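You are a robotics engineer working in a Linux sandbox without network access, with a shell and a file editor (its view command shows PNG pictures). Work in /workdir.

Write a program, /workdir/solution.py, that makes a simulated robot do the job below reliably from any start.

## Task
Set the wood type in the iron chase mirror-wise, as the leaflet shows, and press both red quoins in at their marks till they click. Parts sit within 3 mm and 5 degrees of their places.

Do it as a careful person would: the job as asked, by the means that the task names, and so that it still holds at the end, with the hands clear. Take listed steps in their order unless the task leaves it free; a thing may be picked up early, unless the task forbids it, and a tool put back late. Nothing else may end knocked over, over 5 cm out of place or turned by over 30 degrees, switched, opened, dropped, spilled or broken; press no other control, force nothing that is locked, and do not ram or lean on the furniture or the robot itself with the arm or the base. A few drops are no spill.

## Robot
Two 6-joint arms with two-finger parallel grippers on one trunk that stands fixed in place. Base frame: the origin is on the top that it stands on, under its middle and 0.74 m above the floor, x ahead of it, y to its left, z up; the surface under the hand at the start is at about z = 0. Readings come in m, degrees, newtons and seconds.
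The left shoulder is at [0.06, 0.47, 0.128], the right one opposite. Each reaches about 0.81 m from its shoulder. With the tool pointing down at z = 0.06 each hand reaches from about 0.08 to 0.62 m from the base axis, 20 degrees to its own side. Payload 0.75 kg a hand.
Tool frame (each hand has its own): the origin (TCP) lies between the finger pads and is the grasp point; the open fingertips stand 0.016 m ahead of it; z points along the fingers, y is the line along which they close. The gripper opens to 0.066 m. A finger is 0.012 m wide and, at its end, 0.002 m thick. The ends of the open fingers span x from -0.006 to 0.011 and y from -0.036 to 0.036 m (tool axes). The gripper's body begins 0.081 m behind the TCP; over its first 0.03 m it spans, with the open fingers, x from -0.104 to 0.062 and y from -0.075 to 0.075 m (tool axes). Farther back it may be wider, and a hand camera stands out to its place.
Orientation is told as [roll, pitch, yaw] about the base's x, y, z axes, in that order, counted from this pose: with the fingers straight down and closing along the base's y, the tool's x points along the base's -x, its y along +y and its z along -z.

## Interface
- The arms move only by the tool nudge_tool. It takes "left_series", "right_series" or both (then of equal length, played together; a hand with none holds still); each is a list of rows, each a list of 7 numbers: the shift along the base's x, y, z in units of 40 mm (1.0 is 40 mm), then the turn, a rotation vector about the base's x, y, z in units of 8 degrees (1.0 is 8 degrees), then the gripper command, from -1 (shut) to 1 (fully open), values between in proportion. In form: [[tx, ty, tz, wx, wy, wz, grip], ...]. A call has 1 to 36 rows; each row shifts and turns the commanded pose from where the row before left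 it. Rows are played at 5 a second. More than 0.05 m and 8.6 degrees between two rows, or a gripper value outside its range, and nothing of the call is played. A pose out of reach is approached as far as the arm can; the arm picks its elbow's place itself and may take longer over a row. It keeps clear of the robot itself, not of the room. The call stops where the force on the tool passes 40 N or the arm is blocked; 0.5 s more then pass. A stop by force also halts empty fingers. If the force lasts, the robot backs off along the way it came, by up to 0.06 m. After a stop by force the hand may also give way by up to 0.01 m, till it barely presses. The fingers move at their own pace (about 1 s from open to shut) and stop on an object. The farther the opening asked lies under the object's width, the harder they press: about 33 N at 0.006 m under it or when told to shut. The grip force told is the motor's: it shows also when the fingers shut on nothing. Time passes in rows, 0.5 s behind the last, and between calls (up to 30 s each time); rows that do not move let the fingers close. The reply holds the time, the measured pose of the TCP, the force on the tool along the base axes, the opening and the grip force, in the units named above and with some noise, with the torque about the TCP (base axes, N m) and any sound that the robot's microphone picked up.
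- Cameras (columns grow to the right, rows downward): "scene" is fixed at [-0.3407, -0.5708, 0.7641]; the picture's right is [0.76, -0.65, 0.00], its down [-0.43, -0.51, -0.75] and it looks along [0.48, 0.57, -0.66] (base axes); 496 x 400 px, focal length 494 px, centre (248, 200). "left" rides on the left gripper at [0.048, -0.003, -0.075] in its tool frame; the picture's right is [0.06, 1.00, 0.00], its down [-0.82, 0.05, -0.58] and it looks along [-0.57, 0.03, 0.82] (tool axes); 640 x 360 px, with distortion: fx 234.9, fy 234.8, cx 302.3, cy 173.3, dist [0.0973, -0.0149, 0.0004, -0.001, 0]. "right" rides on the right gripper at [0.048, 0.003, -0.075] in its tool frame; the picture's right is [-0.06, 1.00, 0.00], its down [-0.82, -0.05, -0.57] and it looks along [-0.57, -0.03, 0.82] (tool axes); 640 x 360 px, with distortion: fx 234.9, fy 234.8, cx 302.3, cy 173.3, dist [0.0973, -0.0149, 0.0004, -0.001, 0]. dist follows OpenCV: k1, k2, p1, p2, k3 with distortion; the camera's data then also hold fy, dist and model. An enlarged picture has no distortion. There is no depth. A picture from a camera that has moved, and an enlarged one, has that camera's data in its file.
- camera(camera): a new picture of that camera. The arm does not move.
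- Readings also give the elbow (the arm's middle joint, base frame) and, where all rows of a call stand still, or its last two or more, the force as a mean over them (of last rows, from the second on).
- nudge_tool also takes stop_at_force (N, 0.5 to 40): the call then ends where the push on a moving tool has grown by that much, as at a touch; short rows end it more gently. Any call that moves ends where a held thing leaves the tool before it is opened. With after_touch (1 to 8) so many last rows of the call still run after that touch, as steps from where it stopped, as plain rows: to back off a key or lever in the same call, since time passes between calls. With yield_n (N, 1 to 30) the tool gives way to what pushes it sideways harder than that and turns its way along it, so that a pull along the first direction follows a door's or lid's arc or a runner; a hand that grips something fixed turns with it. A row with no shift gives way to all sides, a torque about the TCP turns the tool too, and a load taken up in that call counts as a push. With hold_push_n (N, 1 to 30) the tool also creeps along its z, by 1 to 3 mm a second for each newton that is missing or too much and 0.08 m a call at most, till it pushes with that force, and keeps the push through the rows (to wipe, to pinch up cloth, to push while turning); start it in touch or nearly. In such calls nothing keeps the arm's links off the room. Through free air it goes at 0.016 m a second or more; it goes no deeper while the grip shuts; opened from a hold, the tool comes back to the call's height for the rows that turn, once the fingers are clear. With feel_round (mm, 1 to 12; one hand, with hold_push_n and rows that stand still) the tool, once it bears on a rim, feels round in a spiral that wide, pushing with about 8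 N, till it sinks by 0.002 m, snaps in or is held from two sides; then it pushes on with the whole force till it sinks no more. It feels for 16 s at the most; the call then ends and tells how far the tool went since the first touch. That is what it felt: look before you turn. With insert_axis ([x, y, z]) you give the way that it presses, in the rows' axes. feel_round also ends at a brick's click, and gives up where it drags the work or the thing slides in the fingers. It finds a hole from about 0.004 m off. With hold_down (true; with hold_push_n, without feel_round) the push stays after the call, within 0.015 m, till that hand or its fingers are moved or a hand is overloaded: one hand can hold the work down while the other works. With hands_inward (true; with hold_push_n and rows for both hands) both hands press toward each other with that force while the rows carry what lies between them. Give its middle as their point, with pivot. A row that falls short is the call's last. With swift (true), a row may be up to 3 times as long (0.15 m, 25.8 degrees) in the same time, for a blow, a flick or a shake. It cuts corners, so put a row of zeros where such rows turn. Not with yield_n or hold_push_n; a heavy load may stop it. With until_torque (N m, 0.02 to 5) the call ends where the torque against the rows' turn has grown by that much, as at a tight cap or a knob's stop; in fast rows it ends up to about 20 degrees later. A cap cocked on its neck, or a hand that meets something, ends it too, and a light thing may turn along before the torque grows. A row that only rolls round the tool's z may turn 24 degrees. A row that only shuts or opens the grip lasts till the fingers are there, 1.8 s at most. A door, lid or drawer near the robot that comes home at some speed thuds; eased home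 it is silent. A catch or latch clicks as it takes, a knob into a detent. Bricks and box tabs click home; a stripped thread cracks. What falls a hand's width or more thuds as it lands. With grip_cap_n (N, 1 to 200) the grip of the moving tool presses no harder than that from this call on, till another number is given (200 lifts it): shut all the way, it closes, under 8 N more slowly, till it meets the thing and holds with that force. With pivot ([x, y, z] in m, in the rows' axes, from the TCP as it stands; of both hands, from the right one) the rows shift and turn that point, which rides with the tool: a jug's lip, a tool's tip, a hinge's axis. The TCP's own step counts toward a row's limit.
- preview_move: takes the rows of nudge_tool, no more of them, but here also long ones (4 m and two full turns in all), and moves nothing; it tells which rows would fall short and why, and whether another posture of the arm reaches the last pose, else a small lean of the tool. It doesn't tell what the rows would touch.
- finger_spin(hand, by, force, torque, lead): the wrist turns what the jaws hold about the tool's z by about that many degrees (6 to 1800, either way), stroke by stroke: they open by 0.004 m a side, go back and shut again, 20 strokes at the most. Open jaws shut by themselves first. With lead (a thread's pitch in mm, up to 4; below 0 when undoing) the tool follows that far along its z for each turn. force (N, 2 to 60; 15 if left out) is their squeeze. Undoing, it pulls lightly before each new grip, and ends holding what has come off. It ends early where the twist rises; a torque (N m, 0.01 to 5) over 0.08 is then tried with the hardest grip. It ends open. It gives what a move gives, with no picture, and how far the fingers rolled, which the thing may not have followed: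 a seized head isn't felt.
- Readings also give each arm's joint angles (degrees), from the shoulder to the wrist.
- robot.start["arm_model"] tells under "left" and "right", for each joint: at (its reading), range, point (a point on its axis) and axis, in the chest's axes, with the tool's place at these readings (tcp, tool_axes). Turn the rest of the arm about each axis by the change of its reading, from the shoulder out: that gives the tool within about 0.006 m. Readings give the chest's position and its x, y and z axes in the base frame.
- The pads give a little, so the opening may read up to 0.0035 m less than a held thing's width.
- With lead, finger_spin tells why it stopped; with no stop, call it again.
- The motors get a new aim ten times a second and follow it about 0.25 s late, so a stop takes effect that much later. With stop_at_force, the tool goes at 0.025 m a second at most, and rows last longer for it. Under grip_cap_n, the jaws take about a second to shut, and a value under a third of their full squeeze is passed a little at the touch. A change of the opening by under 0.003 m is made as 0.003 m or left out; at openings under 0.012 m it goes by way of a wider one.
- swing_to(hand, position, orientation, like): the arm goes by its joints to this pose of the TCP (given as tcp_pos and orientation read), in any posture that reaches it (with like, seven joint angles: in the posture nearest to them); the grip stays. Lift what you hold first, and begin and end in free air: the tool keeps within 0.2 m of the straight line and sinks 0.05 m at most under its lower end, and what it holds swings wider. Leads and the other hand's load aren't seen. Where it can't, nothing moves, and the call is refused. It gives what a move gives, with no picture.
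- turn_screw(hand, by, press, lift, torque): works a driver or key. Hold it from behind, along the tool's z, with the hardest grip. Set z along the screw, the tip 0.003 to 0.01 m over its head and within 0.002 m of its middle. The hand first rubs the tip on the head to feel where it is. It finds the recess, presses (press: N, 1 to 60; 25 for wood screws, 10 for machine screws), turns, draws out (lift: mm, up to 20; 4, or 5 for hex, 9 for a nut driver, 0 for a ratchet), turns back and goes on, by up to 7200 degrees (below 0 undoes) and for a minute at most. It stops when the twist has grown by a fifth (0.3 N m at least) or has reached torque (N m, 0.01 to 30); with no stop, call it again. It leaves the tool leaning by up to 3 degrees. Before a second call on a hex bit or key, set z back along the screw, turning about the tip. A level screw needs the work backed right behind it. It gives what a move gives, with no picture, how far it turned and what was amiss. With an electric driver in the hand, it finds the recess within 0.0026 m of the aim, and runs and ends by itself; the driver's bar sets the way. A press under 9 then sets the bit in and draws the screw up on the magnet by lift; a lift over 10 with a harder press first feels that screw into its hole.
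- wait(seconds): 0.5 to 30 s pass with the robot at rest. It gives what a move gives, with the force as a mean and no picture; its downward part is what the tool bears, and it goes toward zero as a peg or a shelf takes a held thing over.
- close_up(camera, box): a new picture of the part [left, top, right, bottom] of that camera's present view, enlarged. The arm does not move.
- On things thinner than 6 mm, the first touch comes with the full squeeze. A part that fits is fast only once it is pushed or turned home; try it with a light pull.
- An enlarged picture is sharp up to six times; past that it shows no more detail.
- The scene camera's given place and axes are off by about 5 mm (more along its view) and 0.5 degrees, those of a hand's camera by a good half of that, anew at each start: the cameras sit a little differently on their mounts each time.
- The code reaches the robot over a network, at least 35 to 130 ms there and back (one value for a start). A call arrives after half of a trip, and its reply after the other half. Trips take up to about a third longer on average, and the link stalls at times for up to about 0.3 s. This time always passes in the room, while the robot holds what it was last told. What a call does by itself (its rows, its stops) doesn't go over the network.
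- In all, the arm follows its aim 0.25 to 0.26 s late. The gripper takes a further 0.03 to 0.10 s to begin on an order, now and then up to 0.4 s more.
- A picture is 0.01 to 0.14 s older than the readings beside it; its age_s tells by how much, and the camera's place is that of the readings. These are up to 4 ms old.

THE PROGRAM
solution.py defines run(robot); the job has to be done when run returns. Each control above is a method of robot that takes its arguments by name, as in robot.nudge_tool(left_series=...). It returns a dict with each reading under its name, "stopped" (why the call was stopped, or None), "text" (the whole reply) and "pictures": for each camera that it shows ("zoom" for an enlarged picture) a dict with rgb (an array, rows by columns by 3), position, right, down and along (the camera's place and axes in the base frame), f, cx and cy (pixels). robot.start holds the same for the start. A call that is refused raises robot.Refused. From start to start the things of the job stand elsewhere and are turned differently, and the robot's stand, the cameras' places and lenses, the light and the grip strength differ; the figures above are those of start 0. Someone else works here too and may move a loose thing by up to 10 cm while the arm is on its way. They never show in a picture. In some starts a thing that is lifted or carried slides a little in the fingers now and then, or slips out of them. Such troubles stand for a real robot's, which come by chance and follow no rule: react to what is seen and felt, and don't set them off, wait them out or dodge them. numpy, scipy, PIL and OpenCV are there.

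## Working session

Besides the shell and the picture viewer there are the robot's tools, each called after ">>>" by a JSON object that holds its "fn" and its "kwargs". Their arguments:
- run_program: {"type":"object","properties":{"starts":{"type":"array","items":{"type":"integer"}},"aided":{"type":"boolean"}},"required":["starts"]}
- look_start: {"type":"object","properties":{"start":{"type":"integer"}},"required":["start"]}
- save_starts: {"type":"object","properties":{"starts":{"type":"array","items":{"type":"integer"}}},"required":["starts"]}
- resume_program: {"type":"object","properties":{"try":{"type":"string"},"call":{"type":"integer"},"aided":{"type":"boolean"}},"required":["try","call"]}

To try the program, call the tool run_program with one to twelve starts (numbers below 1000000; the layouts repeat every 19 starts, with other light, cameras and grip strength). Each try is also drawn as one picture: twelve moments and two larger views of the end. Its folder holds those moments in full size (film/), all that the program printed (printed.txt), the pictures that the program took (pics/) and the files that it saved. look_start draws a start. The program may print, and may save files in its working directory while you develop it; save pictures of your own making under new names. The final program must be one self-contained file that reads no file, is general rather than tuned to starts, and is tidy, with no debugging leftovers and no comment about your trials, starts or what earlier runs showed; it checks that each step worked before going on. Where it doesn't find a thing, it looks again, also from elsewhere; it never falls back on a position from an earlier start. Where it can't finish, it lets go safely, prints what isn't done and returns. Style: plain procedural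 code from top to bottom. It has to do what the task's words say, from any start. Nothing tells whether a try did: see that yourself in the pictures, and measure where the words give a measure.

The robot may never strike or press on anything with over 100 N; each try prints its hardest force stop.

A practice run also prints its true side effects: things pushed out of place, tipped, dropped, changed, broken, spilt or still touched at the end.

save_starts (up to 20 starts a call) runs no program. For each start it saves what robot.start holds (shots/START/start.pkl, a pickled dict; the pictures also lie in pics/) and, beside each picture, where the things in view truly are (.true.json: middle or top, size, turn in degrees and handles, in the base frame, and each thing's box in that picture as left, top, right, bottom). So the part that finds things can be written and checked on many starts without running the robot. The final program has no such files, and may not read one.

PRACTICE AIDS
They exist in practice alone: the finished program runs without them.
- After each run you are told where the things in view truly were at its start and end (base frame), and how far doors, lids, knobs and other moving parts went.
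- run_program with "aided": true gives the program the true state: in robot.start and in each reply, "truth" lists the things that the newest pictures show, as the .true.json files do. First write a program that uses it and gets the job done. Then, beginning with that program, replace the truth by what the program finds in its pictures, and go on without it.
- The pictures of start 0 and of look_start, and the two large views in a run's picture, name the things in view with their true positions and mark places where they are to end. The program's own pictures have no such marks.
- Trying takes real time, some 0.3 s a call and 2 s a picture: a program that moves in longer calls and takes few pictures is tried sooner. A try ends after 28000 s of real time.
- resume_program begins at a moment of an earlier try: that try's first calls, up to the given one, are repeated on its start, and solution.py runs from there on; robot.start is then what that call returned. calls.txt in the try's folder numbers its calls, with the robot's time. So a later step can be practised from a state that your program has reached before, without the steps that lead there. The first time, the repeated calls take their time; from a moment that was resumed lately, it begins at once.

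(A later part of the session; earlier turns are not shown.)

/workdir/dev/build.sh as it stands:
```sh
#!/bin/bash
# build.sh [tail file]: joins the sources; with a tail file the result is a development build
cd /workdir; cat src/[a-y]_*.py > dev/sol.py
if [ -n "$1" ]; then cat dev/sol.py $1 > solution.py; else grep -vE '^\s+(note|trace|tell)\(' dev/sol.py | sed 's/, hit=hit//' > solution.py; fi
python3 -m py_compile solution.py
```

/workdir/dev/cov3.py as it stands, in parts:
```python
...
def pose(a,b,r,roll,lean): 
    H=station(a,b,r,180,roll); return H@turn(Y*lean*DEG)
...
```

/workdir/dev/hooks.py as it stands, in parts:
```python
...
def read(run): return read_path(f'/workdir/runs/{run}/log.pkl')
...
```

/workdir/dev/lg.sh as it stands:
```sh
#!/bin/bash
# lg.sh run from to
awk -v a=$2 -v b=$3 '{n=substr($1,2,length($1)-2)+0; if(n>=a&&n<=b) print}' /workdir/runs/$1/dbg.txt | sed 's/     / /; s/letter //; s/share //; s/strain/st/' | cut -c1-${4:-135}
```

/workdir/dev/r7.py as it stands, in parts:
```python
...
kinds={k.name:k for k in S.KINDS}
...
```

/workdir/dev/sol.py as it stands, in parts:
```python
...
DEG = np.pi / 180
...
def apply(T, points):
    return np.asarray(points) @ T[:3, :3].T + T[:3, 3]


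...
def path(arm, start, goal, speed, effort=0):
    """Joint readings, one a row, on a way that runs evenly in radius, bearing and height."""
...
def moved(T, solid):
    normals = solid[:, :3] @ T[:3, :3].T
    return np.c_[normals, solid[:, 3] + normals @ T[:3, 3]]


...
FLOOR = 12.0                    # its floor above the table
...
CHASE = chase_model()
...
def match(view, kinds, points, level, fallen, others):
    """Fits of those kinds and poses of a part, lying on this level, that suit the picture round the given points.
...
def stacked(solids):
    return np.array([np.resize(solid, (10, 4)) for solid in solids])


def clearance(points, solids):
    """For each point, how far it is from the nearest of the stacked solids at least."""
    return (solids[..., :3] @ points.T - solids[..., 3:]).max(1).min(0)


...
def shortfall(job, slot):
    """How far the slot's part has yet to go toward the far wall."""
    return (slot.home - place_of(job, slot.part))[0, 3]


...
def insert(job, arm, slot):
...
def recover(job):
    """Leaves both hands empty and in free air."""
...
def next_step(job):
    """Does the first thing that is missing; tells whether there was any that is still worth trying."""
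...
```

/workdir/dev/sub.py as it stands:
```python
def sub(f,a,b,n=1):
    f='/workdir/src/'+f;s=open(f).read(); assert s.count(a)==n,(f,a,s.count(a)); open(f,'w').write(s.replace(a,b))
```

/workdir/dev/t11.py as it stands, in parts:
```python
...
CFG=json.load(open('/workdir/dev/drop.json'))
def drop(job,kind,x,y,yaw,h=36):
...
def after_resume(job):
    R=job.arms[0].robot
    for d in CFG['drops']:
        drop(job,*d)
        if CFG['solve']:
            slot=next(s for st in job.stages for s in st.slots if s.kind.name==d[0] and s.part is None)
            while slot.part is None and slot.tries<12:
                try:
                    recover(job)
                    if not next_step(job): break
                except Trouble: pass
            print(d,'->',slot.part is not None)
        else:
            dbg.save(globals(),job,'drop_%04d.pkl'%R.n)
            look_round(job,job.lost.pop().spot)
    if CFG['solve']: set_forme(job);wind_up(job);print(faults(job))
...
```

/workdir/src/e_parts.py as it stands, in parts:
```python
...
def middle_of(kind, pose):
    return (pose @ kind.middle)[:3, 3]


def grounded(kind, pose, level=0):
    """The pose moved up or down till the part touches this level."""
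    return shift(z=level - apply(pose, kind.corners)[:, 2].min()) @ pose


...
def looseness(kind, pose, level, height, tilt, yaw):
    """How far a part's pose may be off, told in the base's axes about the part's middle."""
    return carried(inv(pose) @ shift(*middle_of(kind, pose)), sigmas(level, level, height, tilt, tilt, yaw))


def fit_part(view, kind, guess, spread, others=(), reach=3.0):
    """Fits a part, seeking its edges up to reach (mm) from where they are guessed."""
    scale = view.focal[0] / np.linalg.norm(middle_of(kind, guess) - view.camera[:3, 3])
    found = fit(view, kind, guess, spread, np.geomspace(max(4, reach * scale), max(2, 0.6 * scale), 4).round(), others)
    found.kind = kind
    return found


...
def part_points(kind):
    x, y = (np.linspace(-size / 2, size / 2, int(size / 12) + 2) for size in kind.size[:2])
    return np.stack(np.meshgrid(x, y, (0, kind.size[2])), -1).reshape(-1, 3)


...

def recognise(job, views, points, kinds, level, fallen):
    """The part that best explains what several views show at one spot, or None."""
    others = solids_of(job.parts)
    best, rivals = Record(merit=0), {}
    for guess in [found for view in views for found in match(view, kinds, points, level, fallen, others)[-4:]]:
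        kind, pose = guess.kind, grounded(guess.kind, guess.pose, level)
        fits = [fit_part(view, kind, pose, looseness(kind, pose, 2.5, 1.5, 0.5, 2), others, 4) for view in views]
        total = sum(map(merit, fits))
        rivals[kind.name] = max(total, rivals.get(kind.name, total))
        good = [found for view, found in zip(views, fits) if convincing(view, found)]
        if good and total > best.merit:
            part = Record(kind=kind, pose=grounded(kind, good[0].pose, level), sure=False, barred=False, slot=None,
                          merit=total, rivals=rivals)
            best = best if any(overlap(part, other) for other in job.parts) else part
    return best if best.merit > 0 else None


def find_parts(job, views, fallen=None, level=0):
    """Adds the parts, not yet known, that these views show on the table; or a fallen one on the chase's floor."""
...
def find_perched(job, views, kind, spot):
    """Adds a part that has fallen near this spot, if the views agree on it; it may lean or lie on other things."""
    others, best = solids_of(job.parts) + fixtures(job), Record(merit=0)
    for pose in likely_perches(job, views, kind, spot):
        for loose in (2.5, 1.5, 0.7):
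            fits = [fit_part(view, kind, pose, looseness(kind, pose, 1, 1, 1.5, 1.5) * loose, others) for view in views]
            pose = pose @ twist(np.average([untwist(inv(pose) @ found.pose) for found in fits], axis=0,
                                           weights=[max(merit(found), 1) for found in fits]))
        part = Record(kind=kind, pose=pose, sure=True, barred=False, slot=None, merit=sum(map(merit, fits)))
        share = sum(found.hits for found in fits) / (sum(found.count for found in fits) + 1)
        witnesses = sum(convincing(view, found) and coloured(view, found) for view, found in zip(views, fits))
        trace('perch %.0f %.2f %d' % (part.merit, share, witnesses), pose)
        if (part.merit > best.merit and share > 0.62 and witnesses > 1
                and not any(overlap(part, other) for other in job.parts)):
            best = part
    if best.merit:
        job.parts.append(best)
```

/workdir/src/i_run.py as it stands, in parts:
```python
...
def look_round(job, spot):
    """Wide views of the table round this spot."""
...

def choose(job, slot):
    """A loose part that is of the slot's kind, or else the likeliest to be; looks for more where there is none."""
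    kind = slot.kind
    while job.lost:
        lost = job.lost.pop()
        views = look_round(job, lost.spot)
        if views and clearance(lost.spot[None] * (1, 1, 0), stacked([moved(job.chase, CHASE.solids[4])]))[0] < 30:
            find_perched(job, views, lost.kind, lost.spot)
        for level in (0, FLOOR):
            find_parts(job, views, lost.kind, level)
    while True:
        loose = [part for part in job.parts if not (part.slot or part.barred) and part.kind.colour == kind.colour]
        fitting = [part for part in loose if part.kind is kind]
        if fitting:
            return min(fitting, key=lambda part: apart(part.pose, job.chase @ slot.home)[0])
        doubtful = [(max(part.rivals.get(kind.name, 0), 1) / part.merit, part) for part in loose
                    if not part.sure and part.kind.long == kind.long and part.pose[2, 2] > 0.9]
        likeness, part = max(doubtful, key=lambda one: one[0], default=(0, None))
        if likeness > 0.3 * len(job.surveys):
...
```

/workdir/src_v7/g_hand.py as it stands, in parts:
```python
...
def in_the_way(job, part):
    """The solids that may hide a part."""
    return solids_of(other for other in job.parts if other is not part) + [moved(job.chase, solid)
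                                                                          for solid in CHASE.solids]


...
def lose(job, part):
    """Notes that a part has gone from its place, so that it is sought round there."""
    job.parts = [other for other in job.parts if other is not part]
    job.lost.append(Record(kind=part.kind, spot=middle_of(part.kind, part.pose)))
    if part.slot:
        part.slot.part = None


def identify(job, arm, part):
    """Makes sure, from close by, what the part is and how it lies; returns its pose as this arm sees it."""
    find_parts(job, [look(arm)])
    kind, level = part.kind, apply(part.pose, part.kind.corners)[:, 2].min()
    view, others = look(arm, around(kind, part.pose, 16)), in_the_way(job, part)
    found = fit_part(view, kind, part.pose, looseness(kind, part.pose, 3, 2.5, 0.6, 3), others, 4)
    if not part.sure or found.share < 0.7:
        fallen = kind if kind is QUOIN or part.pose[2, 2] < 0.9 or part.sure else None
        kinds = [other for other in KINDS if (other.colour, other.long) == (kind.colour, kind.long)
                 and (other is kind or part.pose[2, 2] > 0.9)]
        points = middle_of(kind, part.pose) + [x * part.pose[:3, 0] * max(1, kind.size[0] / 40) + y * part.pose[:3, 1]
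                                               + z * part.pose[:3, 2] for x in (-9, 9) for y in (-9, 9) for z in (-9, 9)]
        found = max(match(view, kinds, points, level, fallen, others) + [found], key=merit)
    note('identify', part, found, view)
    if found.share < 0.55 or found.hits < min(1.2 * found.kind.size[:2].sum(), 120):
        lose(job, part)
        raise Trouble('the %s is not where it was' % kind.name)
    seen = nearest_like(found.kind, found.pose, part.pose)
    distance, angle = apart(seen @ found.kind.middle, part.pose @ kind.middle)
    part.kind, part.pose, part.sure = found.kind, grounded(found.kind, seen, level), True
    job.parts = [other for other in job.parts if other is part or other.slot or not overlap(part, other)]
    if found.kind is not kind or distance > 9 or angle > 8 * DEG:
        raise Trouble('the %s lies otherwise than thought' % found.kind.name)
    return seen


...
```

```bash
cd /workdir; python3 - <<'EOF'
import sys; sys.path.insert(0,'dev')
from sub import sub
sub('i_run.py','''def choose(job, slot):
    """A loose part that is of the slot's kind, or else the likeliest to be; looks for more where there is none."""
    kind = slot.kind
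    while job.lost:
        lost = job.lost.pop()
        views = look_round(job, lost.spot)
        if views and clearance(lost.spot[None] * (1, 1, 0), stacked([moved(job.chase, CHASE.solids[4])]))[0] < 30:
            find_perched(job, views, lost.kind, lost.spot)
        for level in (0, FLOOR):
            find_parts(job, views, lost.kind, level)
''','''def find_again(job, lost):
    """Seeks a part round the place where it was lost; over other things, it may have come to lie on them."""
    spot = middle_of(lost.kind, lost.pose)
    views = look_round(job, spot)
    below = apply(lost.pose, part_points(lost.kind)) * (1, 1, 0) + 5 * Z
    if views and clearance(below, stacked(in_the_way(job, lost))).min() < 10:
        find_perched(job, views, lost.kind, spot)
    for level in (0, FLOOR):
        find_parts(job, views, lost.kind, level)


def choose(job, slot):
    """A loose part that is of the slot's kind, or else the likeliest to be; looks for more where there is none."""
    kind = slot.kind
    while job.lost:
        find_again(job, job.lost.pop())
''')
sub('g_hand.py','''    job.lost.append(Record(kind=part.kind, spot=middle_of(part.kind, part.pose)))''','''    job.lost.append(part)''')
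sub('g_hand.py','''    found = fit_part(view, kind, part.pose, looseness(kind, part.pose, 3, 2.5, 0.6, 3), others, 4)
''','''    slant = np.arccos(min(abs(part.pose[2, :3]).max(), 1)) / DEG
    found = fit_part(view, kind, part.pose, looseness(kind, part.pose, 3, 2.5, 0.6 + slant / 4, 3), others, 4)
''')
sub('e_parts.py','''        part = Record(kind=kind, pose=pose, sure=True, barred=False, slot=None, merit=sum(map(merit, fits)))
''','''        part = new_part(kind, pose, sum(map(merit, fits)), {})
''')
sub('e_parts.py','''            part = Record(kind=kind, pose=grounded(kind, good[0].pose, level), sure=False, barred=False, slot=None,
                          merit=total, rivals=rivals)
''','''            part = new_part(kind, grounded(kind, good[0].pose, level), total, rivals)
''')
sub('e_parts.py','''def recognise(job, views''','''def new_part(kind, pose, total, rivals):
    """A loose part that has yet to be seen from close by, with the merit of its fits and that of other kinds."""
    return Record(kind=kind, pose=pose, merit=total, rivals=rivals, sure=False, barred=False, slot=None)


def recognise(job, views''')
EOF
grep -n "lost" dev/dbg.py dev/hooks.py dev/t11.py dev/r16.py; cat dev/dbg.py
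sed -i 's/look_round(job,job.lost.pop().spot)/l=job.lost.pop();look_round(job,middle_of(l.kind,l.pose))/' dev/t11.py
echo '{"job":"/workdir/runs/037_start4054/jobs/0492.pkl","solve":true,"drops":[["letter P",25,-40,20],["thick reglet",-25,-5,-25,40],["quoin",-10,-30,10]]}' > dev/drop.json; dev/build.sh dev/t11.py
```

```text
dev/t11.py:31:            look_round(job,job.lost.pop().spot)
dev/r16.py:21:        job,views=load(run,f);lost=job.lost[-1];kind=kinds[name] if name else lost.kind;n=len(job.parts);t=time.time();T=[]
dev/r16.py:23:        S.find_perched(job,views,kind,lost.spot)
dev/r16.py:25:        print(f[-8:],kind.name,len(views),lost.spot.round(),'%.0fs'%(time.time()-t),'FOUND' if len(job.parts)>n else 'none',T[:1],[t[0][6:] for t in T[1:9]])
dev/r16.py:29:            uv=S.project(v,S.apply(S.inv(v.camera),(lost.spot*(1,1,0.5))[None]))[0].astype(int).clip(0,(639,359))
"""Development logging: wraps run() and gives note/trace/tell."""
import hooks,numpy as np,cv2,types,pickle,time,os,traceback,builtins
def save(G,job,path):
    class P(pickle.Pickler):
        def persistent_id(s,o):
            if isinstance(o,(hooks.Recorder,hooks.Replay)): return 'robot'
            if isinstance(o,Exception): return 'view'
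            if isinstance(o,types.SimpleNamespace):
                if hasattr(o,'turns'): return o.name
                if hasattr(o,'tones') or hasattr(o,'hit'): return 'view'
    job.n=job.arms[0].robot.n
    with open(path,'wb') as f: P(f).dump((job,[(a.lens.focal,a.lens.centre,a.lens.dist) for a in job.arms]))
def restore(G,path,robot):
    kinds={k.name:k for k in G['KINDS']}
    class U(pickle.Unpickler):
        def persistent_load(s,i): return robot if i=='robot' else None if i=='view' else kinds[i]
    job,lenses=U(open(path,'rb')).load();job.views=[]
    for a,(f,c,d) in zip(job.arms,lenses): a.lens=types.SimpleNamespace(focal=f,centre=c,dist=d,rgb=np.zeros((360,640,3),np.uint8))
    return job
def attach(G,replay=None,resume=None):
    S=types.SimpleNamespace(**G);DEG=G['DEG'];st=types.SimpleNamespace(robot=None,t0=time.time(),f=None,job=None,im=None,key=None)
    def log(*a):
        print('[%d]'%st.robot.n,*a,file=st.f or None,flush=True)
    def six(T): return ' '.join('%.1f'%v for v in G['untwist'](T)/(1,1,1,DEG,DEG,DEG))
    def note(what,part,found,view,extra=None):
        s='%s %s share %.2f n %d strain %.1f'%(what,found.kind.name if hasattr(found,'kind') else '',found.share,len(found.marks),found.strain)
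        if hasattr(found,'lead'): s+=' lead %.0f'%found.lead
        if what=='grip': s+=' | moved '+six(G['inv'](view.hand)@found.pose@view.arm.load.grip)+' | grip '+six(G['inv'](found.pose)@view.hand)+' w %.1f'%view.arm.width
        elif what=='chase': s+=' | '+six(G['inv'](st.job.chase)@found.pose)
        elif extra is not None: s+=' | '+six(extra)
        else: s+=' | '+six(found.pose)
        log('   ',s)
        if st.f:
            os.makedirs('fit',exist_ok=True)
            key=(st.robot.n,id(view));st.im=hooks.draw(S,view,found,im=st.im if st.key==key else None,k=1280/view.rgb.shape[1]*0.625,mask=False);st.key=key
            cv2.imwrite('fit/%04d_%s.jpg'%(st.robot.n,what),st.im[:,:,::-1])
            job=st.job
            others=G['in_the_way'](job,part) if what in('identify','second','place') else G['solids_of'](job.parts) if what=='chase' else []
            pickle.dump(dict(what=what,n=st.robot.n,kind=found.kind.name if hasattr(found,'kind') else '',pose=found.pose,share=found.share,camera=view.camera,hand=view.hand,mount=view.arm.mount,width=view.arm.width,others=others,arm=view.arm.name),st.cases);st.cases.flush()
    def trace(what,T,arm=None):
        r=st.robot.last;log('   ',what,six(T),*([r.get(arm.name+'_wrist_force'),[l for l in r['text'].split('\n') if 'click' in l or 'sound' in l or 'hear' in l]] if arm else []))
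    def tell(part,step):
        log(part.kind.name,six(part.pose),step.arm.name,'cost %.1f'%step.cost,'grip',six(step.grip),'' if step.rest is None else 'via '+six(step.rest.pose),'t %.0f'%(time.time()-st.t0))
    def pr(*a):
        builtins.print('[%d]'%st.robot.n,*a)
        if st.f: log('!!',*a)
    G.update(job_chase=lambda arm: st.job.chase,note=note,trace=trace,tell=tell,print=pr)
    def tinit(s,*a): Exception.__init__(s,*a);pr('Trouble:',*a)
    G['Trouble'].__init__=tinit
    gb=G['get_bearings']
    def get_bearings(job,aside):
        st.job=job;gb(job,aside)
        if st.f: pickle.dump(dict(chase=job.chase,leaflet=job.leaflet,arms={a.name:(a.mount,a.offset) for a in job.arms},parts=[(p.kind.name,p.pose) for p in job.parts],n=st.robot.n),open('bearings.pkl','wb'))
        log('chase',six(job.chase),[np.round(a.offset/DEG,1) for a in job.arms],len(job.sightings))
        log([(p.kind.name.replace('letter ',''),*np.round(p.pose[:2,3]).astype(int).tolist()) for p in job.parts])
    G['get_bearings']=get_bearings
    ns=G['next_step']
    def next_step(job):
        st.job=job
        if st.f:
            os.makedirs('jobs',exist_ok=True);save(G,job,'jobs/%04d.pkl'%st.robot.n)
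        return ns(job)
    G['next_step']=next_step
    run0=G['run']
    def run(robot):
        if replay: st.robot=robot
        else: st.robot=hooks.Recorder(robot);st.f=open('dbg.txt','w');st.cases=open('cases.pkl','wb')
        try:
            if resume:
                job=st.job=restore(G,resume(robot),st.robot);st.robot.n=job.n
                (G.get('after_resume') or G['set_forme'])(job)
            else: run0(st.robot)
            for stage in st.job.stages:
                log('END',' | '.join('%s %s'%(s.kind.name.replace('letter ',''),'-' if s.part is None else ' '.join('%.1f'%v for v in (G['untwist'](G['inv'](s.home)@G['place_of'](st.job,s.part))/(1,1,1,DEG,DEG,DEG))[[1,0,2,5]])) for s in stage.slots))
        except hooks.End as e: pr('cut off',e)
        except Exception:
            traceback.print_exc();log(traceback.format_exc())
    G['run']=run
    return st
```

>>> {"fn": "resume_program", "kwargs": {"try": "037_start4054", "call": 492}}

```text
start 4054: the program ran to its end; ended at 1814 s after 398 calls; force stops 0; side effects: none; picture: runs/040_start4054/film.png
truly, at the start (base frame, m): letter p block middle [0.06, -0.328, 0.012], turned -147.0 degrees; letter o block middle [0.331, 0.422, 0.012], turned 82.0 degrees; letter t block middle [0.085, -0.223, 0.012], turned 150.0 degrees; letter s block middle [0.336, 0.201, 0.012], turned -8.0 degrees; wide spacer middle [0.464, -0.028, 0.008], turned -72.0 degrees; ampersand block middle [0.122, -0.143, 0.012], turned 111.0 degrees; thin reglet middle [0.396, 0.339, 0.008], turned -92.0 degrees; letter p block middle [0.148, 0.372, 0.012], turned 16.0 degrees; letter r block middle [0.48, -0.2, 0.012], turned 143.0 degrees; letter i block middle [0.158, 0.014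, 0.012], turned 3.0 degrees; letter n block middle [0.362, -0.237, 0.012], turned -4.0 degrees; letter t block middle [0.445, 0.236, 0.012], turned 148.0 degrees; letter s block middle [0.258, -0.256, 0.012], turned 171.0 degrees; narrow spacer middle [0.241, 0.247, 0.008], turned -70.0 degrees; thick reglet middle [0.36, -0.318, 0.008], turned -3.0 degrees; wedge quoin middle [0.494, 0.096, 0.008], turned 75.0 degrees
truly, at the end (base frame, m): letter p block middle [0.325, -0.072, 0.024], turned -90.0 degrees; letter o block middle [0.325, -0.042, 0.024], turned -90.0 degrees; letter t block middle [0.274, 0.031, 0.024], turned -91.0 degrees; letter s block middle [0.325, 0.011, 0.024], turned -90.0 degrees; wide spacer middle [0.325, 0.038, 0.02], turned -90.0 degrees; ampersand block middle [0.325, 0.068, 0.024], turned -90.0 degrees; thin reglet middle [0.3, 0.0, 0.02], turned -90.0 degrees; letter p block middle [0.274, -0.072, 0.024], turned -90.0 degrees; letter r block middle [0.274, -0.043, 0.024], turned -90.0 degrees; letter i block middle [0.274, -0.022, 0.024], turned 90.0 degrees; letter n block middle [0.274, 0.002, 0.024], turned -91.0 degrees; letter t block middle [0.325, -0.014, 0.024], turned -90.0 degrees; letter s block middle [0.274, 0.057, 0.024], turned -90.0 degrees; narrow spacer middle [0.274, 0.078, 0.02], turned -90.0 degrees; thick reglet middle [0.278, 0.0, 0.042], turned 78.0 degrees; wedge quoin middle [0.494, 0.096, 0.008], turned 75.0 degrees
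[563] ['letter P', 25, -40, 20] -> True
[822] Trouble: the letter N lies otherwise than thought
[826] Trouble: the letter E lies otherwise than thought
[830] Trouble: the letter K lies otherwise than thought
[830] Trouble: the letter T is nowhere to be seen
[830] Trouble: the letter T is nowhere to be seen
[830] Trouble: the letter T is nowhere to be seen
[830] Trouble: the letter T is nowhere to be seen
[830] Trouble: the letter T is nowhere to be seen
[830] Trouble: the letter T is nowhere to be seen
[830] Trouble: the letter T is nowhere to be seen
[830] Trouble: the letter T is nowhere to be seen
[830] ['thick reglet', -25, -5, -25, 40] -> False
[882] ['quoin', -10, -30, 10] -> False
[890] ['the letter T is not in its place', 'the letter N is not in its place', 'the thick reglet is not in its place', 'the quoin is not in its place', 'the quoin is not in its place', '0 of the 2 quoins clicked home']
```

```bash
cd /workdir; dev/lg.sh 040_start4054 520 600 170 | grep -v "perch" | head -60; python3 - <<'EOF'
s=open('dev/t11.py').read()
s=s.replace("""    for d in CFG['drops']:
        drop(job,*d)
""","""    for d in CFG['drops']:
        while CFG['solve']:
            stage=next(st for st in job.stages if any(s.part is None for s in st.slots))
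            done=all(st.measured and not(st.pushes and [s for s in st.slots if shortfall(job,s)>2]) for st in job.stages[:job.stages.index(stage)])
            if done and next(s for s in stage.slots if s.part is None).kind.name==d[0]: break
            try: recover(job);next_step(job)
            except Trouble: pass
        drop(job,*d)
""").replace("job.stages.index(stage)","[st is stage for st in job.stages].index(True)")
open('dev/t11.py','w').write(s)
EOF
echo '{"job":"/workdir/runs/037_start4054/jobs/0492.pkl","solve":true,"drops":[["letter P",-48,-40,30],["thick reglet",25,-5,-25,40],["quoin",20,-30,10]]}' > dev/drop.json; dev/build.sh dev/t11.py
```

```text
[522] grip P 0.90 n 276 st 7.0 | moved -2.0 0.1 -2.2 0.2 -2.6 -0.1 | grip 2.1 -0.0 13.6 -0.2 2.7 0.1 w 41.1
[538] P 310.6 -38.6 36.3 1.1 -0.1 -69.8 right cost 0.0 grip 0.0 0.0 11.0 0.0 0.0 0.0  t 109
[541] identify P 0.86 n 371 st 1.7 | 311.1 -38.1 35.1 0.3 0.1 -69.6
[543] second P 0.82 n 333 st 0.3 | 310.9 -38.3 34.8 0.3 -0.0 -69.5
[548] grip P 0.89 n 284 st 0.5 | moved -0.7 0.1 -0.5 -0.0 -0.5 -0.1 | grip 0.4 -0.1 11.8 0.0 0.5 0.1 w 41.1
[550] grip P 0.88 n 284 st 0.0 | moved 0.0 -0.0 0.0 -0.0 0.0 0.0 | grip 0.4 -0.1 11.8 0.0 0.5 0.1 w 41.1
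[551] chase  0.79 n 422 st 1.1 | 0.1 0.1 -0.4 0.5 -0.3 0.2
[555] low 3.2 0.4 14.9 -0.0 0.0 -0.1
[556] left -1.2 1.7 15.1 0.0 0.2 -0.1
[557] down -1.3 1.5 0.7 0.1 -0.1 -0.1
[562] chase  0.72 n 511 st 0.5 | 0.2 -0.3 -0.4 0.3 -0.1 0.2
[563] place P 0.81 n 274 st 4.1 | -15.6 -72.1 0.7 -0.1 -0.1 -89.9
[563] !! ['P', 25, -40, 20] -> True
[563] thick reglet 362.1 -319.3 0.0 0.0 0.1 177.7 right cost 0.3 grip 0.0 0.0 7.5 0.0 0.0 0.0  t 161
[566] identify thick reglet 0.87 n 415 st 1.8 | 360.7 -317.5 -0.6 1.0 -0.0 177.7
[568] second thick reglet 0.88 n 278 st 0.7 | 360.8 -317.2 -1.2 1.3 -0.0 177.8
[573] grip thick reglet 0.93 n 216 st 0.2 | moved -0.5 -0.0 -0.0 -0.1 0.1 -0.1 | grip -0.7 0.0 7.1 0.1 -0.0 0.1 w 11.7
[579] chase  0.72 n 275 st 0.3 | -1.0 -0.1 0.3 -0.0 0.1 -0.2
[583] push narrow spacer 0.2 0.7 0.8 0.3 0.0 0.1
[584] back -5.4 0.1 1.9 0.1 -0.0 0.2
[588] push S 0.4 0.6 0.0 0.0 -0.1 -0.1
[589] back -4.4 1.0 -0.2 -0.0 -0.1 0.1
[593] push T 0.6 0.2 -0.3 0.0 -0.0 -0.0
[594] back -3.7 1.2 1.2 -0.0 0.0 0.2
[598] push N 0.4 0.0 0.8 0.1 0.2 -0.2
[599] back -4.9 1.6 0.8 0.1 0.1 0.0
```

>>> {"fn": "resume_program", "kwargs": {"try": "037_start4054", "call": 492}}

```text
start 4054: the program ran to its end; ended at 1771 s after 445 calls; force stops 1, the hardest at 40 N; side effects: none; picture: runs/041_start4054/film.png
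truly, at the start (base frame, m): letter p block middle [0.06, -0.328, 0.012], turned -147.0 degrees; letter o block middle [0.331, 0.422, 0.012], turned 82.0 degrees; letter t block middle [0.085, -0.223, 0.012], turned 150.0 degrees; letter s block middle [0.336, 0.201, 0.012], turned -8.0 degrees; wide spacer middle [0.464, -0.028, 0.008], turned -72.0 degrees; ampersand block middle [0.122, -0.143, 0.012], turned 111.0 degrees; thin reglet middle [0.396, 0.339, 0.008], turned -92.0 degrees; letter p block middle [0.148, 0.372, 0.012], turned 16.0 degrees; letter r block middle [0.48, -0.2, 0.012], turned 143.0 degrees; letter i block middle [0.158, 0.014, 0.012], turned 3.0 degrees; letter n block middle [0.362, -0.237, 0.012], turned -4.0 degrees; letter t block middle [0.445, 0.236, 0.012], turned 148.0 degrees; letter s block middle [0.258, -0.256, 0.012], turned 171.0 degrees; narrow spacer middle [0.241, 0.247, 0.008], turned -70.0 degrees; thick reglet middle [0.36, -0.318, 0.008], turned -3.0 degrees; wedge quoin middle [0.494, 0.096, 0.008], turned 75.0 degrees
truly, at the end (base frame, m): letter p block middle [0.325, -0.072, 0.024], turned -90.0 degrees; letter o block middle [0.325, -0.042, 0.024], turned -90.0 degrees; letter t block middle [0.274, 0.031, 0.024], turned -90.0 degrees; letter s block middle [0.325, 0.011, 0.024], turned -90.0 degrees; wide spacer middle [0.325, 0.037, 0.02], turned -90.0 degrees; ampersand block middle [0.325, 0.068, 0.024], turned -90.0 degrees; thin reglet middle [0.3, 0.0, 0.02], turned -90.0 degrees; letter p block middle [0.274, -0.072, 0.024], turned -90.0 degrees; letter r block middle [0.274, -0.044, 0.024], turned -90.0 degrees; letter i block middle [0.274, -0.022, 0.024], turned 90.0 degrees; letter n block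 middle [0.274, 0.002, 0.024], turned -90.0 degrees; letter t block middle [0.325, -0.014, 0.024], turned -90.0 degrees; letter s block middle [0.274, 0.057, 0.024], turned -90.0 degrees; narrow spacer middle [0.274, 0.078, 0.02], turned -90.0 degrees; thick reglet middle [0.247, 0.0, 0.02], turned -90.0 degrees; wedge quoin middle [0.232, -0.045, 0.023], turned 90.0 degrees
[580] ['letter P', -48, -40, 30] -> True
[677] ['thick reglet', 25, -5, -25, 40] -> True
[796] Trouble: the right arm was stopped: stopped in row 6 (right hand): the force on the tool passed its limit at 40 N (the readings are from after the stop); the commanded pose is now the measured one
[898] ['quoin', 20, -30, 10] -> True
[937] []
```

```bash
cd /workdir; dev/lg.sh 041_start4054 520 580 170 | awk '/perch/{n++; if(n>4) next} !/perch/{n=0} {print}' | cut -c1-150| head -40; echo; dev/lg.sh 041_start4054 680 900 170 | awk '/perch/{n++; if(n>5) next} !/perch/{n=0} {print}' | cut -c1-150
```

```text
[522] grip P 0.91 n 276 st 2.4 | moved -2.3 0.0 0.1 0.1 -0.0 -0.1 | grip 1.7 -0.0 11.0 -0.1 0.2 0.1 w 41.1
[538] perch 584 0.77 4 235.3 -39.3 32.6 15.3 -15.1 -63.4
[538] perch 587 0.78 4 235.3 -39.3 32.6 15.2 -15.0 -63.5
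[538] perch 585 0.78 4 235.3 -39.3 32.6 15.2 -15.1 -63.5
[538] perch 386 0.65 3 235.6 -39.5 33.3 -17.7 -18.6 114.1
[538] P 235.3 -39.3 32.6 15.2 -15.0 -63.5 right cost 5.6 grip 0.0 1.7 16.1 -3.8 -3.8 -89.9 via 380.8 -170.6 0.0 -0.0 -0.0 -132.8 t 95
[541] identify P 0.93 n 289 st 0.6 | 233.4 -39.1 32.1 16.1 -16.1 -63.2
[543] second P 0.86 n 340 st 3.2 | 233.0 -38.9 31.8 15.6 -15.8 -63.3
[547] grip P 0.91 n 266 st 1.6 | moved 0.5 0.0 0.1 -0.6 0.2 -0.4 | grip -0.0 2.5 16.5 -3.5 -4.4 -89.5 w 27.0
[550] grip P 0.90 n 267 st 0.3 | moved 0.1 -0.0 -0.0 -0.2 0.4 0.2 | grip -0.0 2.6 16.5 -3.6 -4.9 -89.7 w 27.0
[555] P 379.3 -171.1 0.0 -0.0 -0.0 -132.8 right cost 0.0 grip 0.0 0.0 11.0 0.0 0.0 0.0  t 130
[558] identify P 0.86 n 371 st 0.7 | 380.6 -172.2 -1.3 0.1 -0.2 -132.7
[560] second P 0.89 n 365 st 0.3 | 380.4 -172.0 -1.4 -0.0 -0.3 -132.7
[565] grip P 0.85 n 285 st 0.1 | moved 0.3 0.1 -0.1 0.0 -0.3 -0.1 | grip -0.7 -0.1 11.4 -0.0 0.4 0.1 w 41.1
[567] grip P 0.87 n 286 st 0.0 | moved 0.0 0.0 0.1 -0.0 -0.0 -0.0 | grip -0.7 -0.1 11.4 -0.0 0.5 0.1 w 41.1
[568] chase  0.79 n 419 st 0.7 | 0.0 0.0 -0.4 0.4 -0.1 0.2
[572] low 2.4 -0.3 14.4 0.1 0.1 0.0
[573] left -1.2 0.5 14.5 0.0 -0.1 -0.2
[574] down -1.4 0.4 0.5 0.1 -0.0 0.1
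[579] chase  0.72 n 514 st 0.5 | 0.1 -0.3 -0.5 0.3 -0.0 0.2
[580] place P 0.81 n 274 st 3.9 | -16.9 -72.1 0.6 -0.1 -0.2 -89.8
[580] !! ['P', -48, -40, 30] -> True

[683] push thick reglet 0.2 1.9 -1.3 0.6 -0.0 -0.1
[684] back -6.4 3.6 -0.5 0.8 0.0 0.1
[688] chase  0.83 n 388 st 0.1 | 0.2 -0.1 -0.9 -0.0 -0.0 0.0
[688] place thick reglet 0.86 n 554 st 1.3 | -38.4 0.2 0.1 0.2 -0.3 -90.1
[688] quoin 401.7 -35.4 8.0 -69.6 68.1 70.4 right cost 38.8 grip 0.0 0.0 11.0 69.3 -69.2 -69.2 via 375.5 -214.6 8.0 122.2 10.4 -122.2 t 428
[693] identify quoin 0.95 n 269 st 1.2 | 400.1 -35.7 6.1 -69.9 68.4 70.7
[695] second quoin 0.95 n 269 st 0.2 | 399.7 -35.6 6.1 -69.9 68.4 70.7
[700] grip quoin 0.93 n 199 st 0.8 | moved -1.2 0.0 -0.4 -0.0 -0.1 -0.1 | grip -1.0 -2.3 11.0 69.3 -69.2 -69.1 w 21.0
[704] grip quoin 0.96 n 201 st 0.0 | moved -0.1 0.0 -0.2 -0.0 0.0 -0.0 | grip -1.1 -2.4 10.9 69.3 -69.3 -69.1 w 21.0
[709] quoin 375.5 -216.0 8.0 122.2 10.4 -122.2 right cost 12.8 grip 0.0 0.0 11.0 81.7 -0.0 -160.4 via 91.7 226.1 0.0 0.0 0.0 104.2 t 470
[713] identify quoin 0.97 n 292 st 1.4 | 377.0 -212.8 8.2 122.0 10.7 -122.2
[715] second quoin 0.97 n 227 st 0.3 | 377.1 -212.8 7.7 121.9 10.7 -122.3
[720] grip quoin 0.98 n 168 st 1.4 | moved -1.5 0.1 0.8 0.0 0.3 -0.1 | grip -0.8 0.1 8.9 81.0 -0.0 -160.7 w 42.9
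[725] grip quoin 0.89 n 222 st 1.4 | moved -0.3 -0.0 -1.3 0.1 -1.1 -0.0 | grip -2.0 0.0 9.5 82.6 0.1 -159.8 w 42.9
[730] quoin 91.4 224.6 0.0 0.0 0.0 104.2 left cost 0.0 grip 0.0 0.0 14.0 0.0 0.0 0.0  t 508
[734] identify quoin 0.97 n 282 st 2.6 | 96.2 224.4 0.3 -0.1 0.1 103.8
[736] second quoin 0.97 n 282 st 0.1 | 96.1 224.6 0.3 -0.1 0.0 103.8
[741] grip quoin 0.83 n 274 st 0.3 | moved -0.4 -0.0 0.1 -0.1 0.6 -0.0 | grip 0.6 0.0 13.9 0.1 -0.7 0.0 w 42.9
[758] perch 372 0.66 5 302.5 -36.2 35.9 0.1 -0.7 17.8
[758] perch 374 0.67 5 302.5 -36.2 35.8 1.1 0.2 -162.2
[758] perch 192 0.55 3 315.5 -31.4 46.5 118.6 20.2 -117.8
[758] perch 234 0.61 4 303.1 -35.9 57.2 28.1 -176.6 -1.2
[758] perch 237 0.61 5 303.1 -35.9 57.1 -176.9 -28.2 1.8
[758] quoin 302.5 -36.1 35.7 0.4 -0.7 17.9 right cost 0.0 grip 0.0 0.0 14.0 0.0 0.0 0.0  t 575
[761] identify quoin 0.95 n 282 st 0.7 | 302.2 -33.9 34.6 -0.2 0.0 -162.1
[763] second quoin 0.95 n 282 st 0.4 | 302.2 -33.8 34.8 0.1 -0.0 18.0
[767] grip quoin 0.77 n 260 st 2.4 | moved -2.1 0.1 0.7 0.1 0.6 0.0 | grip 2.9 -0.1 12.6 -0.1 -0.8 -0.0 w 42.9
[769] grip quoin 0.86 n 260 st 0.0 | moved 0.0 -0.0 0.1 -0.0 0.1 -0.0 | grip 2.8 -0.1 12.5 -0.1 -0.9 0.0 w 42.9
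[770] chase  0.79 n 203 st 1.1 | -0.5 0.6 -1.0 0.6 0.2 -0.0
[772] near -2.4 -3.5 13.6 -0.0 0.0 -0.1
[773] near 2.2 -3.0 21.1 0.5 -0.1 -0.2
[774] low 2.8 -3.1 12.1 0.6 -0.4 -0.1
[778] grip quoin 0.86 n 261 st 10.6 | moved -0.1 0.6 0.6 1.3 -0.8 1.1 | grip 2.9 -0.7 12.0 -1.4 -0.1 -1.0 w 43.2
[779] chase  0.77 n 228 st 1.0 | -0.5 0.9 -1.0 0.6 0.1 -0.1
[783] near -4.2 -6.1 9.7 -0.2 0.1 -0.0
[784] near -1.4 -4.0 11.7 -0.1 0.1 0.1
[785] low -2.1 -3.3 3.4 -0.1 0.2 0.4
[786] left -1.5 -1.4 7.2 -7.2 0.4 0.6
[787] down -1.4 -1.3 4.5 -0.5 0.2 0.7
[788] down -1.4 -1.3 4.4 -0.2 0.1 0.7
[789] press 7 -54.4 44.9 3.8 0.2 0.2 0.6 [-2.3, -0.3, 13.5] []
[790] press 11 -54.6 44.8 3.8 0.2 0.3 0.6 [0.7, 3.1, 19.1] []
[791] press 15 -54.7 44.7 3.9 -0.0 0.3 0.7 [-4.4, -8.0, 15.5] []
[792] press 19 -55.5 44.7 3.8 -0.1 0.3 0.7 [-4.7, -9.0, 17.6] []
[793] press 23 -55.5 44.6 3.8 -0.1 0.3 0.7 [-3.3, -4.0, 24.8] []
[794] press 26 -55.5 44.6 3.7 -0.1 0.3 0.7 [-0.1, 3.9, 30.6] []
[795] press 29 -55.5 44.7 3.8 -0.1 0.2 0.8 [2.8, 9.5, 38.3] []
[796] !! Trouble: the right arm was stopped: stopped in row 6 (right hand): the force on the tool passed its limit at 40 N (the readings are from afte
[800] grip quoin 0.85 n 261 st 0.5 | moved -0.3 -0.0 -0.2 0.3 0.3 0.1 | grip 3.2 -0.6 12.1 -1.8 -0.4 -1.2 w 43.2
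[805] quoin 481.3 103.4 8.0 11.5 89.0 -11.6 left cost 39.4 grip 0.0 0.0 11.0 142.4 0.0 -110.1 via 54.9 177.5 8.0 43.4 82.2 -43.4 t 712
[809] identify quoin 0.88 n 290 st 0.8 | 480.5 101.5 7.2 11.6 88.7 -11.7
[811] second quoin 0.95 n 285 st 0.3 | 480.6 101.5 6.8 11.6 88.8 -11.7
[816] grip quoin 0.80 n 179 st 0.3 | moved -0.8 -0.0 -0.0 -0.0 0.3 0.0 | grip 0.5 -0.0 9.6 -142.2 0.0 110.3 w 42.9
[821] grip quoin 0.93 n 179 st 0.0 | moved -0.0 0.0 -0.1 -0.0 0.1 0.0 | grip 0.4 -0.0 9.5 -142.1 0.0 110.4 w 42.9
[843] quoin 54.7 177.9 8.0 43.4 82.2 -43.4 left cost 12.7 grip 0.0 0.0 11.0 81.7 -0.0 -160.4 via 460.2 248.5 0.0 0.0 0.0 16.0 t 749
[846] identify quoin 0.96 n 226 st 0.3 | 55.0 179.1 7.9 42.9 82.2 -43.0
[848] second quoin 0.97 n 220 st 0.1 | 54.8 179.2 7.9 42.9 82.1 -43.0
[852] grip quoin 0.98 n 225 st 0.1 | moved -0.5 0.0 -0.2 -0.0 0.0 0.0 | grip -0.5 0.0 10.9 -81.5 -0.0 160.4 w 42.9
[855] grip quoin 0.84 n 225 st 0.0 | moved -0.0 0.0 -0.1 -0.0 0.1 0.0 | grip -0.5 0.0 10.9 -81.4 0.0 160.5 w 42.9
[861] quoin 187.5 -215.9 0.0 -0.0 -0.0 -153.1 right cost 0.0 grip 0.0 0.0 14.0 0.0 0.0 0.0  t 783
[865] identify quoin 0.92 n 282 st 0.2 | 188.4 -216.2 0.6 0.1 0.0 -153.9
[867] second quoin 0.83 n 282 st 0.2 | 187.9 -215.9 0.5 0.1 0.0 -153.9
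[872] grip quoin 0.77 n 272 st 0.2 | moved -0.1 0.0 0.3 -0.1 0.5 -0.1 | grip -0.4 -0.0 13.0 0.1 -0.4 0.1 w 42.9
[874] grip quoin 0.83 n 273 st 0.0 | moved -0.0 0.0 0.0 -0.1 0.0 0.0 | grip -0.4 -0.1 13.0 0.1 -0.5 0.0 w 42.9
[875] chase  0.81 n 262 st 1.2 | -0.7 0.5 -1.1 0.6 0.3 -0.1
[877] near -4.2 -5.0 11.2 -0.3 0.2 0.0
[878] near 0.4 -2.5 18.2 0.7 -0.1 -0.1
[879] low 0.6 -2.2 12.3 1.0 -0.2 0.0
[883] grip quoin 0.86 n 269 st 10.4 | moved -0.0 0.4 1.5 1.3 -0.4 1.2 | grip -0.3 -0.4 11.5 -1.2 -0.0 -1.2 w 43.2
[884] chase  0.78 n 220 st 1.0 | -0.6 0.7 -1.1 0.5 0.2 -0.1
[888] near -4.0 -6.4 13.2 -0.2 0.0 0.1
[889] near -1.0 -4.4 12.4 -0.1 0.0 0.1
[890] low -2.1 -5.0 1.2 -0.2 0.3 0.1
[891] left -2.2 -1.2 4.3 -7.2 0.5 0.1
[892] down -1.8 -0.8 1.1 0.1 -0.1 0.2
[893] press 7 -55.1 44.7 0.2 0.8 0.1 0.3 [2.5, 6.8, 13.9] []
[894] press 11 -55.1 45.1 -0.8 0.9 0.0 0.7 [3.1, 9.2, 14.1] ['heard: snap']
[898] !! ['quoin', 20, -30, 10] -> True
[898] quoin 458.9 249.7 0.0 0.0 0.0 16.0 left cost 0.0 grip 0.0 0.0 14.0 0.0 0.0 0.0  t 864
```

```bash
cd /workdir; cat > dev/r18.py <<'EOF'
import sys,glob,re
for pat in sys.argv[1:]:
  for d in sorted(glob.glob(f'/workdir/runs/{pat}_*')):
    L=open(d+'/dbg.txt').read().split('\n');cur=None;out=[]
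    for l in L:
        m=re.match(r'\[\d+\] (quoin|letter|thick|thin|wide|narrow).* (left|right) cost ([\d.]+) grip (.*?) (via| t)',l)
        if m: 
            cur=m.group(1)=='quoin' and m.group(5)!='via'
            if cur: out.append('\n    %s %s g%s:'%(m.group(2)[0],m.group(3),m.group(4).split()[4]))
        elif cur:
            w=l.split()
            if len(w)>4 and w[1] in('near','low','down'): out.append('%s(%s %s)'%(w[1][0],w[2],w[4]))
            if len(w)>4 and w[1]=='press' and 'snap' in l: out.append('P%s'%w[2])
            if 'Trouble' in l: out.append('TROUBLE')
    ch=[l for l in L if re.match(r'\[\d+\] chase',l)]
    print(d.split('/')[-1],ch and ' '.join(ch[0].split()[2:4]),' '.join(out))
EOF
python3 dev/r18.py 030 031 037
```

```text
030_start1043 238.8 51.2 
030_start2001 291.9 -48.8 
    r 0.0 g0.0: n(-2.8 11.6) n(0.8 10.7) l(1.0 2.3) d(1.0 1.6) P7 
    r 1.3 g0.0: TROUBLE 
    r 0.0 g0.0: n(-3.4 12.7) n(-0.4 11.7) l(1.1 1.9) d(0.9 1.6) P15
030_start2002 283.6 1.8 
    l 0.0 g0.0: n(-3.2 12.8) n(-1.0 10.8) l(-0.4 0.5) d(-0.0 1.4) P11 
    l 0.0 g0.0: n(-3.7 11.5) n(-0.1 10.3) l(0.1 1.1) d(0.1 1.9) P19
030_start2003 287.5 -6.7 
    l 0.0 g0.0: n(-2.1 12.1) n(0.4 12.1) l(-0.0 2.2) d(0.2 1.5) P11 
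    r 0.0 g0.0: n(-3.4 12.8) n(-0.8 12.3) l(0.1 2.0) d(0.2 1.7) P11
030_start2004 285.2 -101.3 
    r 0.0 g0.0: n(-3.4 12.9) n(-0.5 11.7) l(-1.4 2.2) d(-1.5 1.6) P7 
    r 0.0 g0.0: n(-2.9 12.5) n(-0.7 12.1) l(-1.4 1.8) d(-1.1 1.6) P11
030_start2005 282.6 1.1 
    l 0.0 g0.0: n(-2.6 10.7) n(-0.4 11.7) l(-0.8 1.5) d(-1.0 1.8) P11 
    r 0.0 g0.0: n(-3.2 11.6) n(-1.2 11.5) l(-1.9 1.5) d(-2.0 1.3) P15
030_start2006 282.5 -100.5 
    r 0.2 g0.0: n(-3.3 12.6) n(-0.1 11.6) l(-0.3 1.3) d(-0.3 1.6) P11 
    r 0.0 g0.0: n(-3.1 10.7) n(1.0 13.1) l(-0.4 0.4) d(-0.2 1.6) P11
030_start2007 290.9 -100.1 
    r 0.0 g0.0: n(-2.8 12.7) n(0.0 11.2) l(1.4 2.0) d(1.3 1.4) P11 
    r 0.0 g0.0: n(-3.3 12.5) n(-0.8 11.7) l(1.7 2.8) d(1.9 2.5) P11
030_start2008 284.5 -5.8 
    l 0.0 g0.0: n(-2.5 12.4) n(0.2 11.6) l(0.3 2.3) d(-0.1 1.4) P11 
    r 0.0 g0.0: n(-3.0 11.5) n(0.1 11.9) l(1.3 3.1) d(1.8 2.9) P7
030_start2009 286.5 -0.9 
    l 0.0 g0.0: n(-2.9 12.7) n(0.0 11.8) l(-0.4 2.0) d(-0.9 1.4) P11 
    r 0.6 g10.0: n(-3.1 11.6) n(-1.8 10.4) l(-1.8 1.5) d(-1.8 1.6) P15
030_start2010 230.9 -151.8 
    r 0.0 g0.0: n(-2.9 12.5) n(-0.1 12.1) l(0.6 1.7) d(1.0 1.3) P11 
    r 0.0 g0.0: n(-3.6 12.7) n(-1.1 11.2) l(0.5 1.7) d(0.9 1.1) P7
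030_start2011 288.1 103.2 
    l 0.0 g0.0: n(-2.6 12.8) n(0.1 12.7) l(0.1 2.2) d(0.0 1.4) P11 
    l 0.0 g0.0: n(-3.2 11.9) n(-0.6 11.0) l(-0.3 1.3) d(-0.6 1.8) P19
031_start1043 238.5 51.3 
    l 0.0 g0.0: n(-2.5 12.9) n(-0.2 11.5) l(0.3 1.8) d(-0.4 1.7) P11 
    r 0.0 g0.0: n(-3.3 13.5) n(-1.3 12.8) l(-0.9 2.7) d(-0.7 1.8) P7
031_start3001 290.1 -1.6 
    l 0.0 g0.0: n(-2.7 12.1) n(-0.3 11.5) l(-0.3 1.7) d(-0.4 1.1) P11 
    l 0.1 g0.0: n(-2.9 10.6) n(-0.7 13.1) l(0.0 2.6) d(0.0 2.1) P11
031_start3002 281.3 1.6 
    l 0.0 g0.0: n(-3.3 12.2) n(-0.3 10.5) l(-0.7 1.7) d(-0.9 0.9) P15 
    r 0.0 g0.0: n(-3.2 12.4) n(-0.4 11.2) l(0.9 1.7) d(0.4 1.3) P11
031_start3003 283.6 1.9 
    l 0.0 g0.0: n(-2.8 12.0) n(0.4 12.1) l(0.5 1.1) d(0.1 1.0) P11 
    r 0.0 g0.0: n(-2.7 11.2) n(0.2 11.2) l(0.7 -0.1) d(0.7 1.4) P11
031_start3004 289.0 0.5 
031_start3005 286.3 -1.0 
    l 0.0 g0.0: n(-3.8 12.4) n(-1.3 11.0) l(-0.3 2.3) d(-0.5 1.4) P11 
    r 0.0 g0.0: n(-2.9 11.7) n(0.1 12.7) l(0.5 1.4) d(0.1 0.9) P15
031_start3006 289.1 2.5 
    l 0.0 g0.0: n(-3.0 12.1) n(-0.9 11.8) l(-1.1 1.7) d(-1.4 1.2) P11 
    r 0.0 g0.0: n(-3.2 11.6) n(-0.7 12.4) l(-1.4 1.9) d(-1.4 1.6) P11
031_start3007 290.0 53.8 
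    l 0.0 g0.0: n(-2.7 12.1) n(0.4 11.5) l(0.0 0.8) d(-0.2 0.8) P11 
    l 0.0 g0.0: n(-3.1 12.9) n(-0.4 11.5) l(-0.3 0.6) d(-0.1 1.1) P11
031_start3008 293.4 -48.2 
    r 0.0 g0.0: n(-3.3 12.2) n(-0.5 12.2) l(-1.0 1.2) d(-1.1 1.5) P7 
    r 0.0 g0.0: n(-3.5 12.2) n(-0.7 12.1) l(-1.6 0.8) d(-1.8 1.7) P11
031_start3009 283.1 1.9 
    l 0.0 g0.0: n(-3.5 12.1) n(-0.3 12.0) l(0.9 2.0) d(1.0 1.1) P11 
    l 0.0 g0.0: n(-3.3 11.5) n(-1.2 10.9) l(0.4 0.7) d(0.6 0.8) P7
031_start3010 289.1 -5.0 
    l 0.0 g0.0: n(-2.7 12.4) n(-0.9 11.8) l(0.2 2.0) d(0.6 1.5) P11 
    r 0.0 g0.0: n(-2.9 12.3) n(-1.1 11.1) l(1.0 1.6) d(1.5 1.7) P7
031_start38 281.2 1.4 
    r 0.0 g0.0: n(-2.7 12.5) n(-0.3 12.0) l(0.8 1.5) d(0.8 1.2) P7 
    l 0.0 g0.0: n(-3.5 12.2) n(-1.2 11.2) l(-0.5 1.5) d(0.0 1.1) P7
037_start3004 289.1 0.5 
    l 0.0 g0.0: n(-3.2 11.7) n(-0.8 11.4) l(-0.3 1.7) d(-0.2 0.8) P7 
    r 0.0 g0.0: n(-3.5 12.7) n(-0.7 11.1) l(-1.1 1.3) d(-1.5 1.8) P11
037_start4025 287.1 101.5 
    l 0.0 g0.0: n(-2.6 12.8) n(0.6 12.0) l(0.7 1.9) d(0.0 0.9) P15 
    l 0.0 g0.0: n(-2.7 13.4) n(-0.2 11.9) l(0.5 2.5) d(0.1 1.8) P15
037_start4027 289.1 -2.4 
    l 0.0 g0.0: n(-3.0 11.5) n(-0.7 10.6) l(-0.9 2.2) d(-1.0 1.1) P11 
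    r 0.0 g0.0: n(-2.7 12.1) n(-1.5 11.1) l(-1.7 2.3) d(-2.0 1.9) P11
037_start4035 283.3 1.3 
    r 0.0 g0.0: n(-2.4 12.8) n(-0.5 12.0) l(-1.4 1.5) d(-1.4 1.4) P7 
    l 0.0 g0.0: n(-2.5 12.0) n(-0.3 10.9) l(-0.3 2.1) d(-0.3 1.7) P7
037_start4040 291.0 -98.8 
    r 0.0 g0.0: n(-2.9 12.3) n(-0.9 11.1) l(0.8 1.8) d(1.2 1.5) P11 
    r 0.0 g0.0: n(-3.4 12.3) n(-1.0 10.8) l(1.0 1.1) d(1.1 1.0) P15
037_start4054 283.8 1.6 
    l 0.0 g0.0: n(-2.9 11.9) n(-1.4 12.3) l(-0.6 0.1) d(-0.2 1.1) P15 
    r 0.0 g0.0: n(-3.0 12.4) n(-1.1 10.9) l(-1.7 1.4) d(-1.9 1.9) P7
037_start4061 286.8 -0.5 
    l 0.0 g0.0: n(-3.4 12.0) n(-0.3 11.7) l(0.2 1.1) d(0.2 0.8) P11 
    r 0.6 g10.0: n(-2.8 12.5) n(-0.6 11.8) l(-0.7 2.7) d(-0.6 3.1) P11
037_start4062 232.4 -150.4 
    r 0.0 g0.0: n(-4.0 10.8) n(-1.1 10.6) l(-1.3 1.6) d(-1.7 1.5) P11 
    r 0.0 g0.0: n(-3.5 12.9) n(-0.8 11.8) l(-1.4 1.8) d(-1.4 1.6) P11
037_start4065 287.1 -3.3 
    l 0.0 g0.0: n(-3.6 12.0) n(-0.2 10.8) l(-0.2 2.0) d(-0.5 1.4) P11 
    r 0.0 g0.0: n(-3.0 13.1) n(-0.1 10.8) l(1.3 1.6) d(0.9 1.2) P11
037_start4066 282.8 3.7 
    l 0.0 g0.0: n(-2.8 11.5) n(-0.6 10.5) l(-0.6 1.6) d(-0.8 1.5) P11 
    r 0.0 g0.0: n(-2.5 12.7) n(-1.0 12.4) l(-1.1 2.0) d(-1.5 2.0) P19
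037_start4074 290.5 -4.8 
    l 0.0 g0.0: n(-3.0 12.0) n(-0.9 11.7) l(-0.5 1.9) d(-0.6 1.0) P23 
    r 0.0 g0.0: n(-3.3 10.3) n(-1.1 13.1) l(-1.9 0.9) d(-2.1 1.6) P11
037_start4085 282.5 3.3 
    l 0.0 g0.0: n(-3.0 12.4) n(-1.6 11.8) l(-0.3 2.2) d(0.0 1.6) P11 
    r 0.0 g0.0: n(-3.0 12.0) n(-0.7 11.7) l(1.4 2.1) d(1.4 2.0) P11
```

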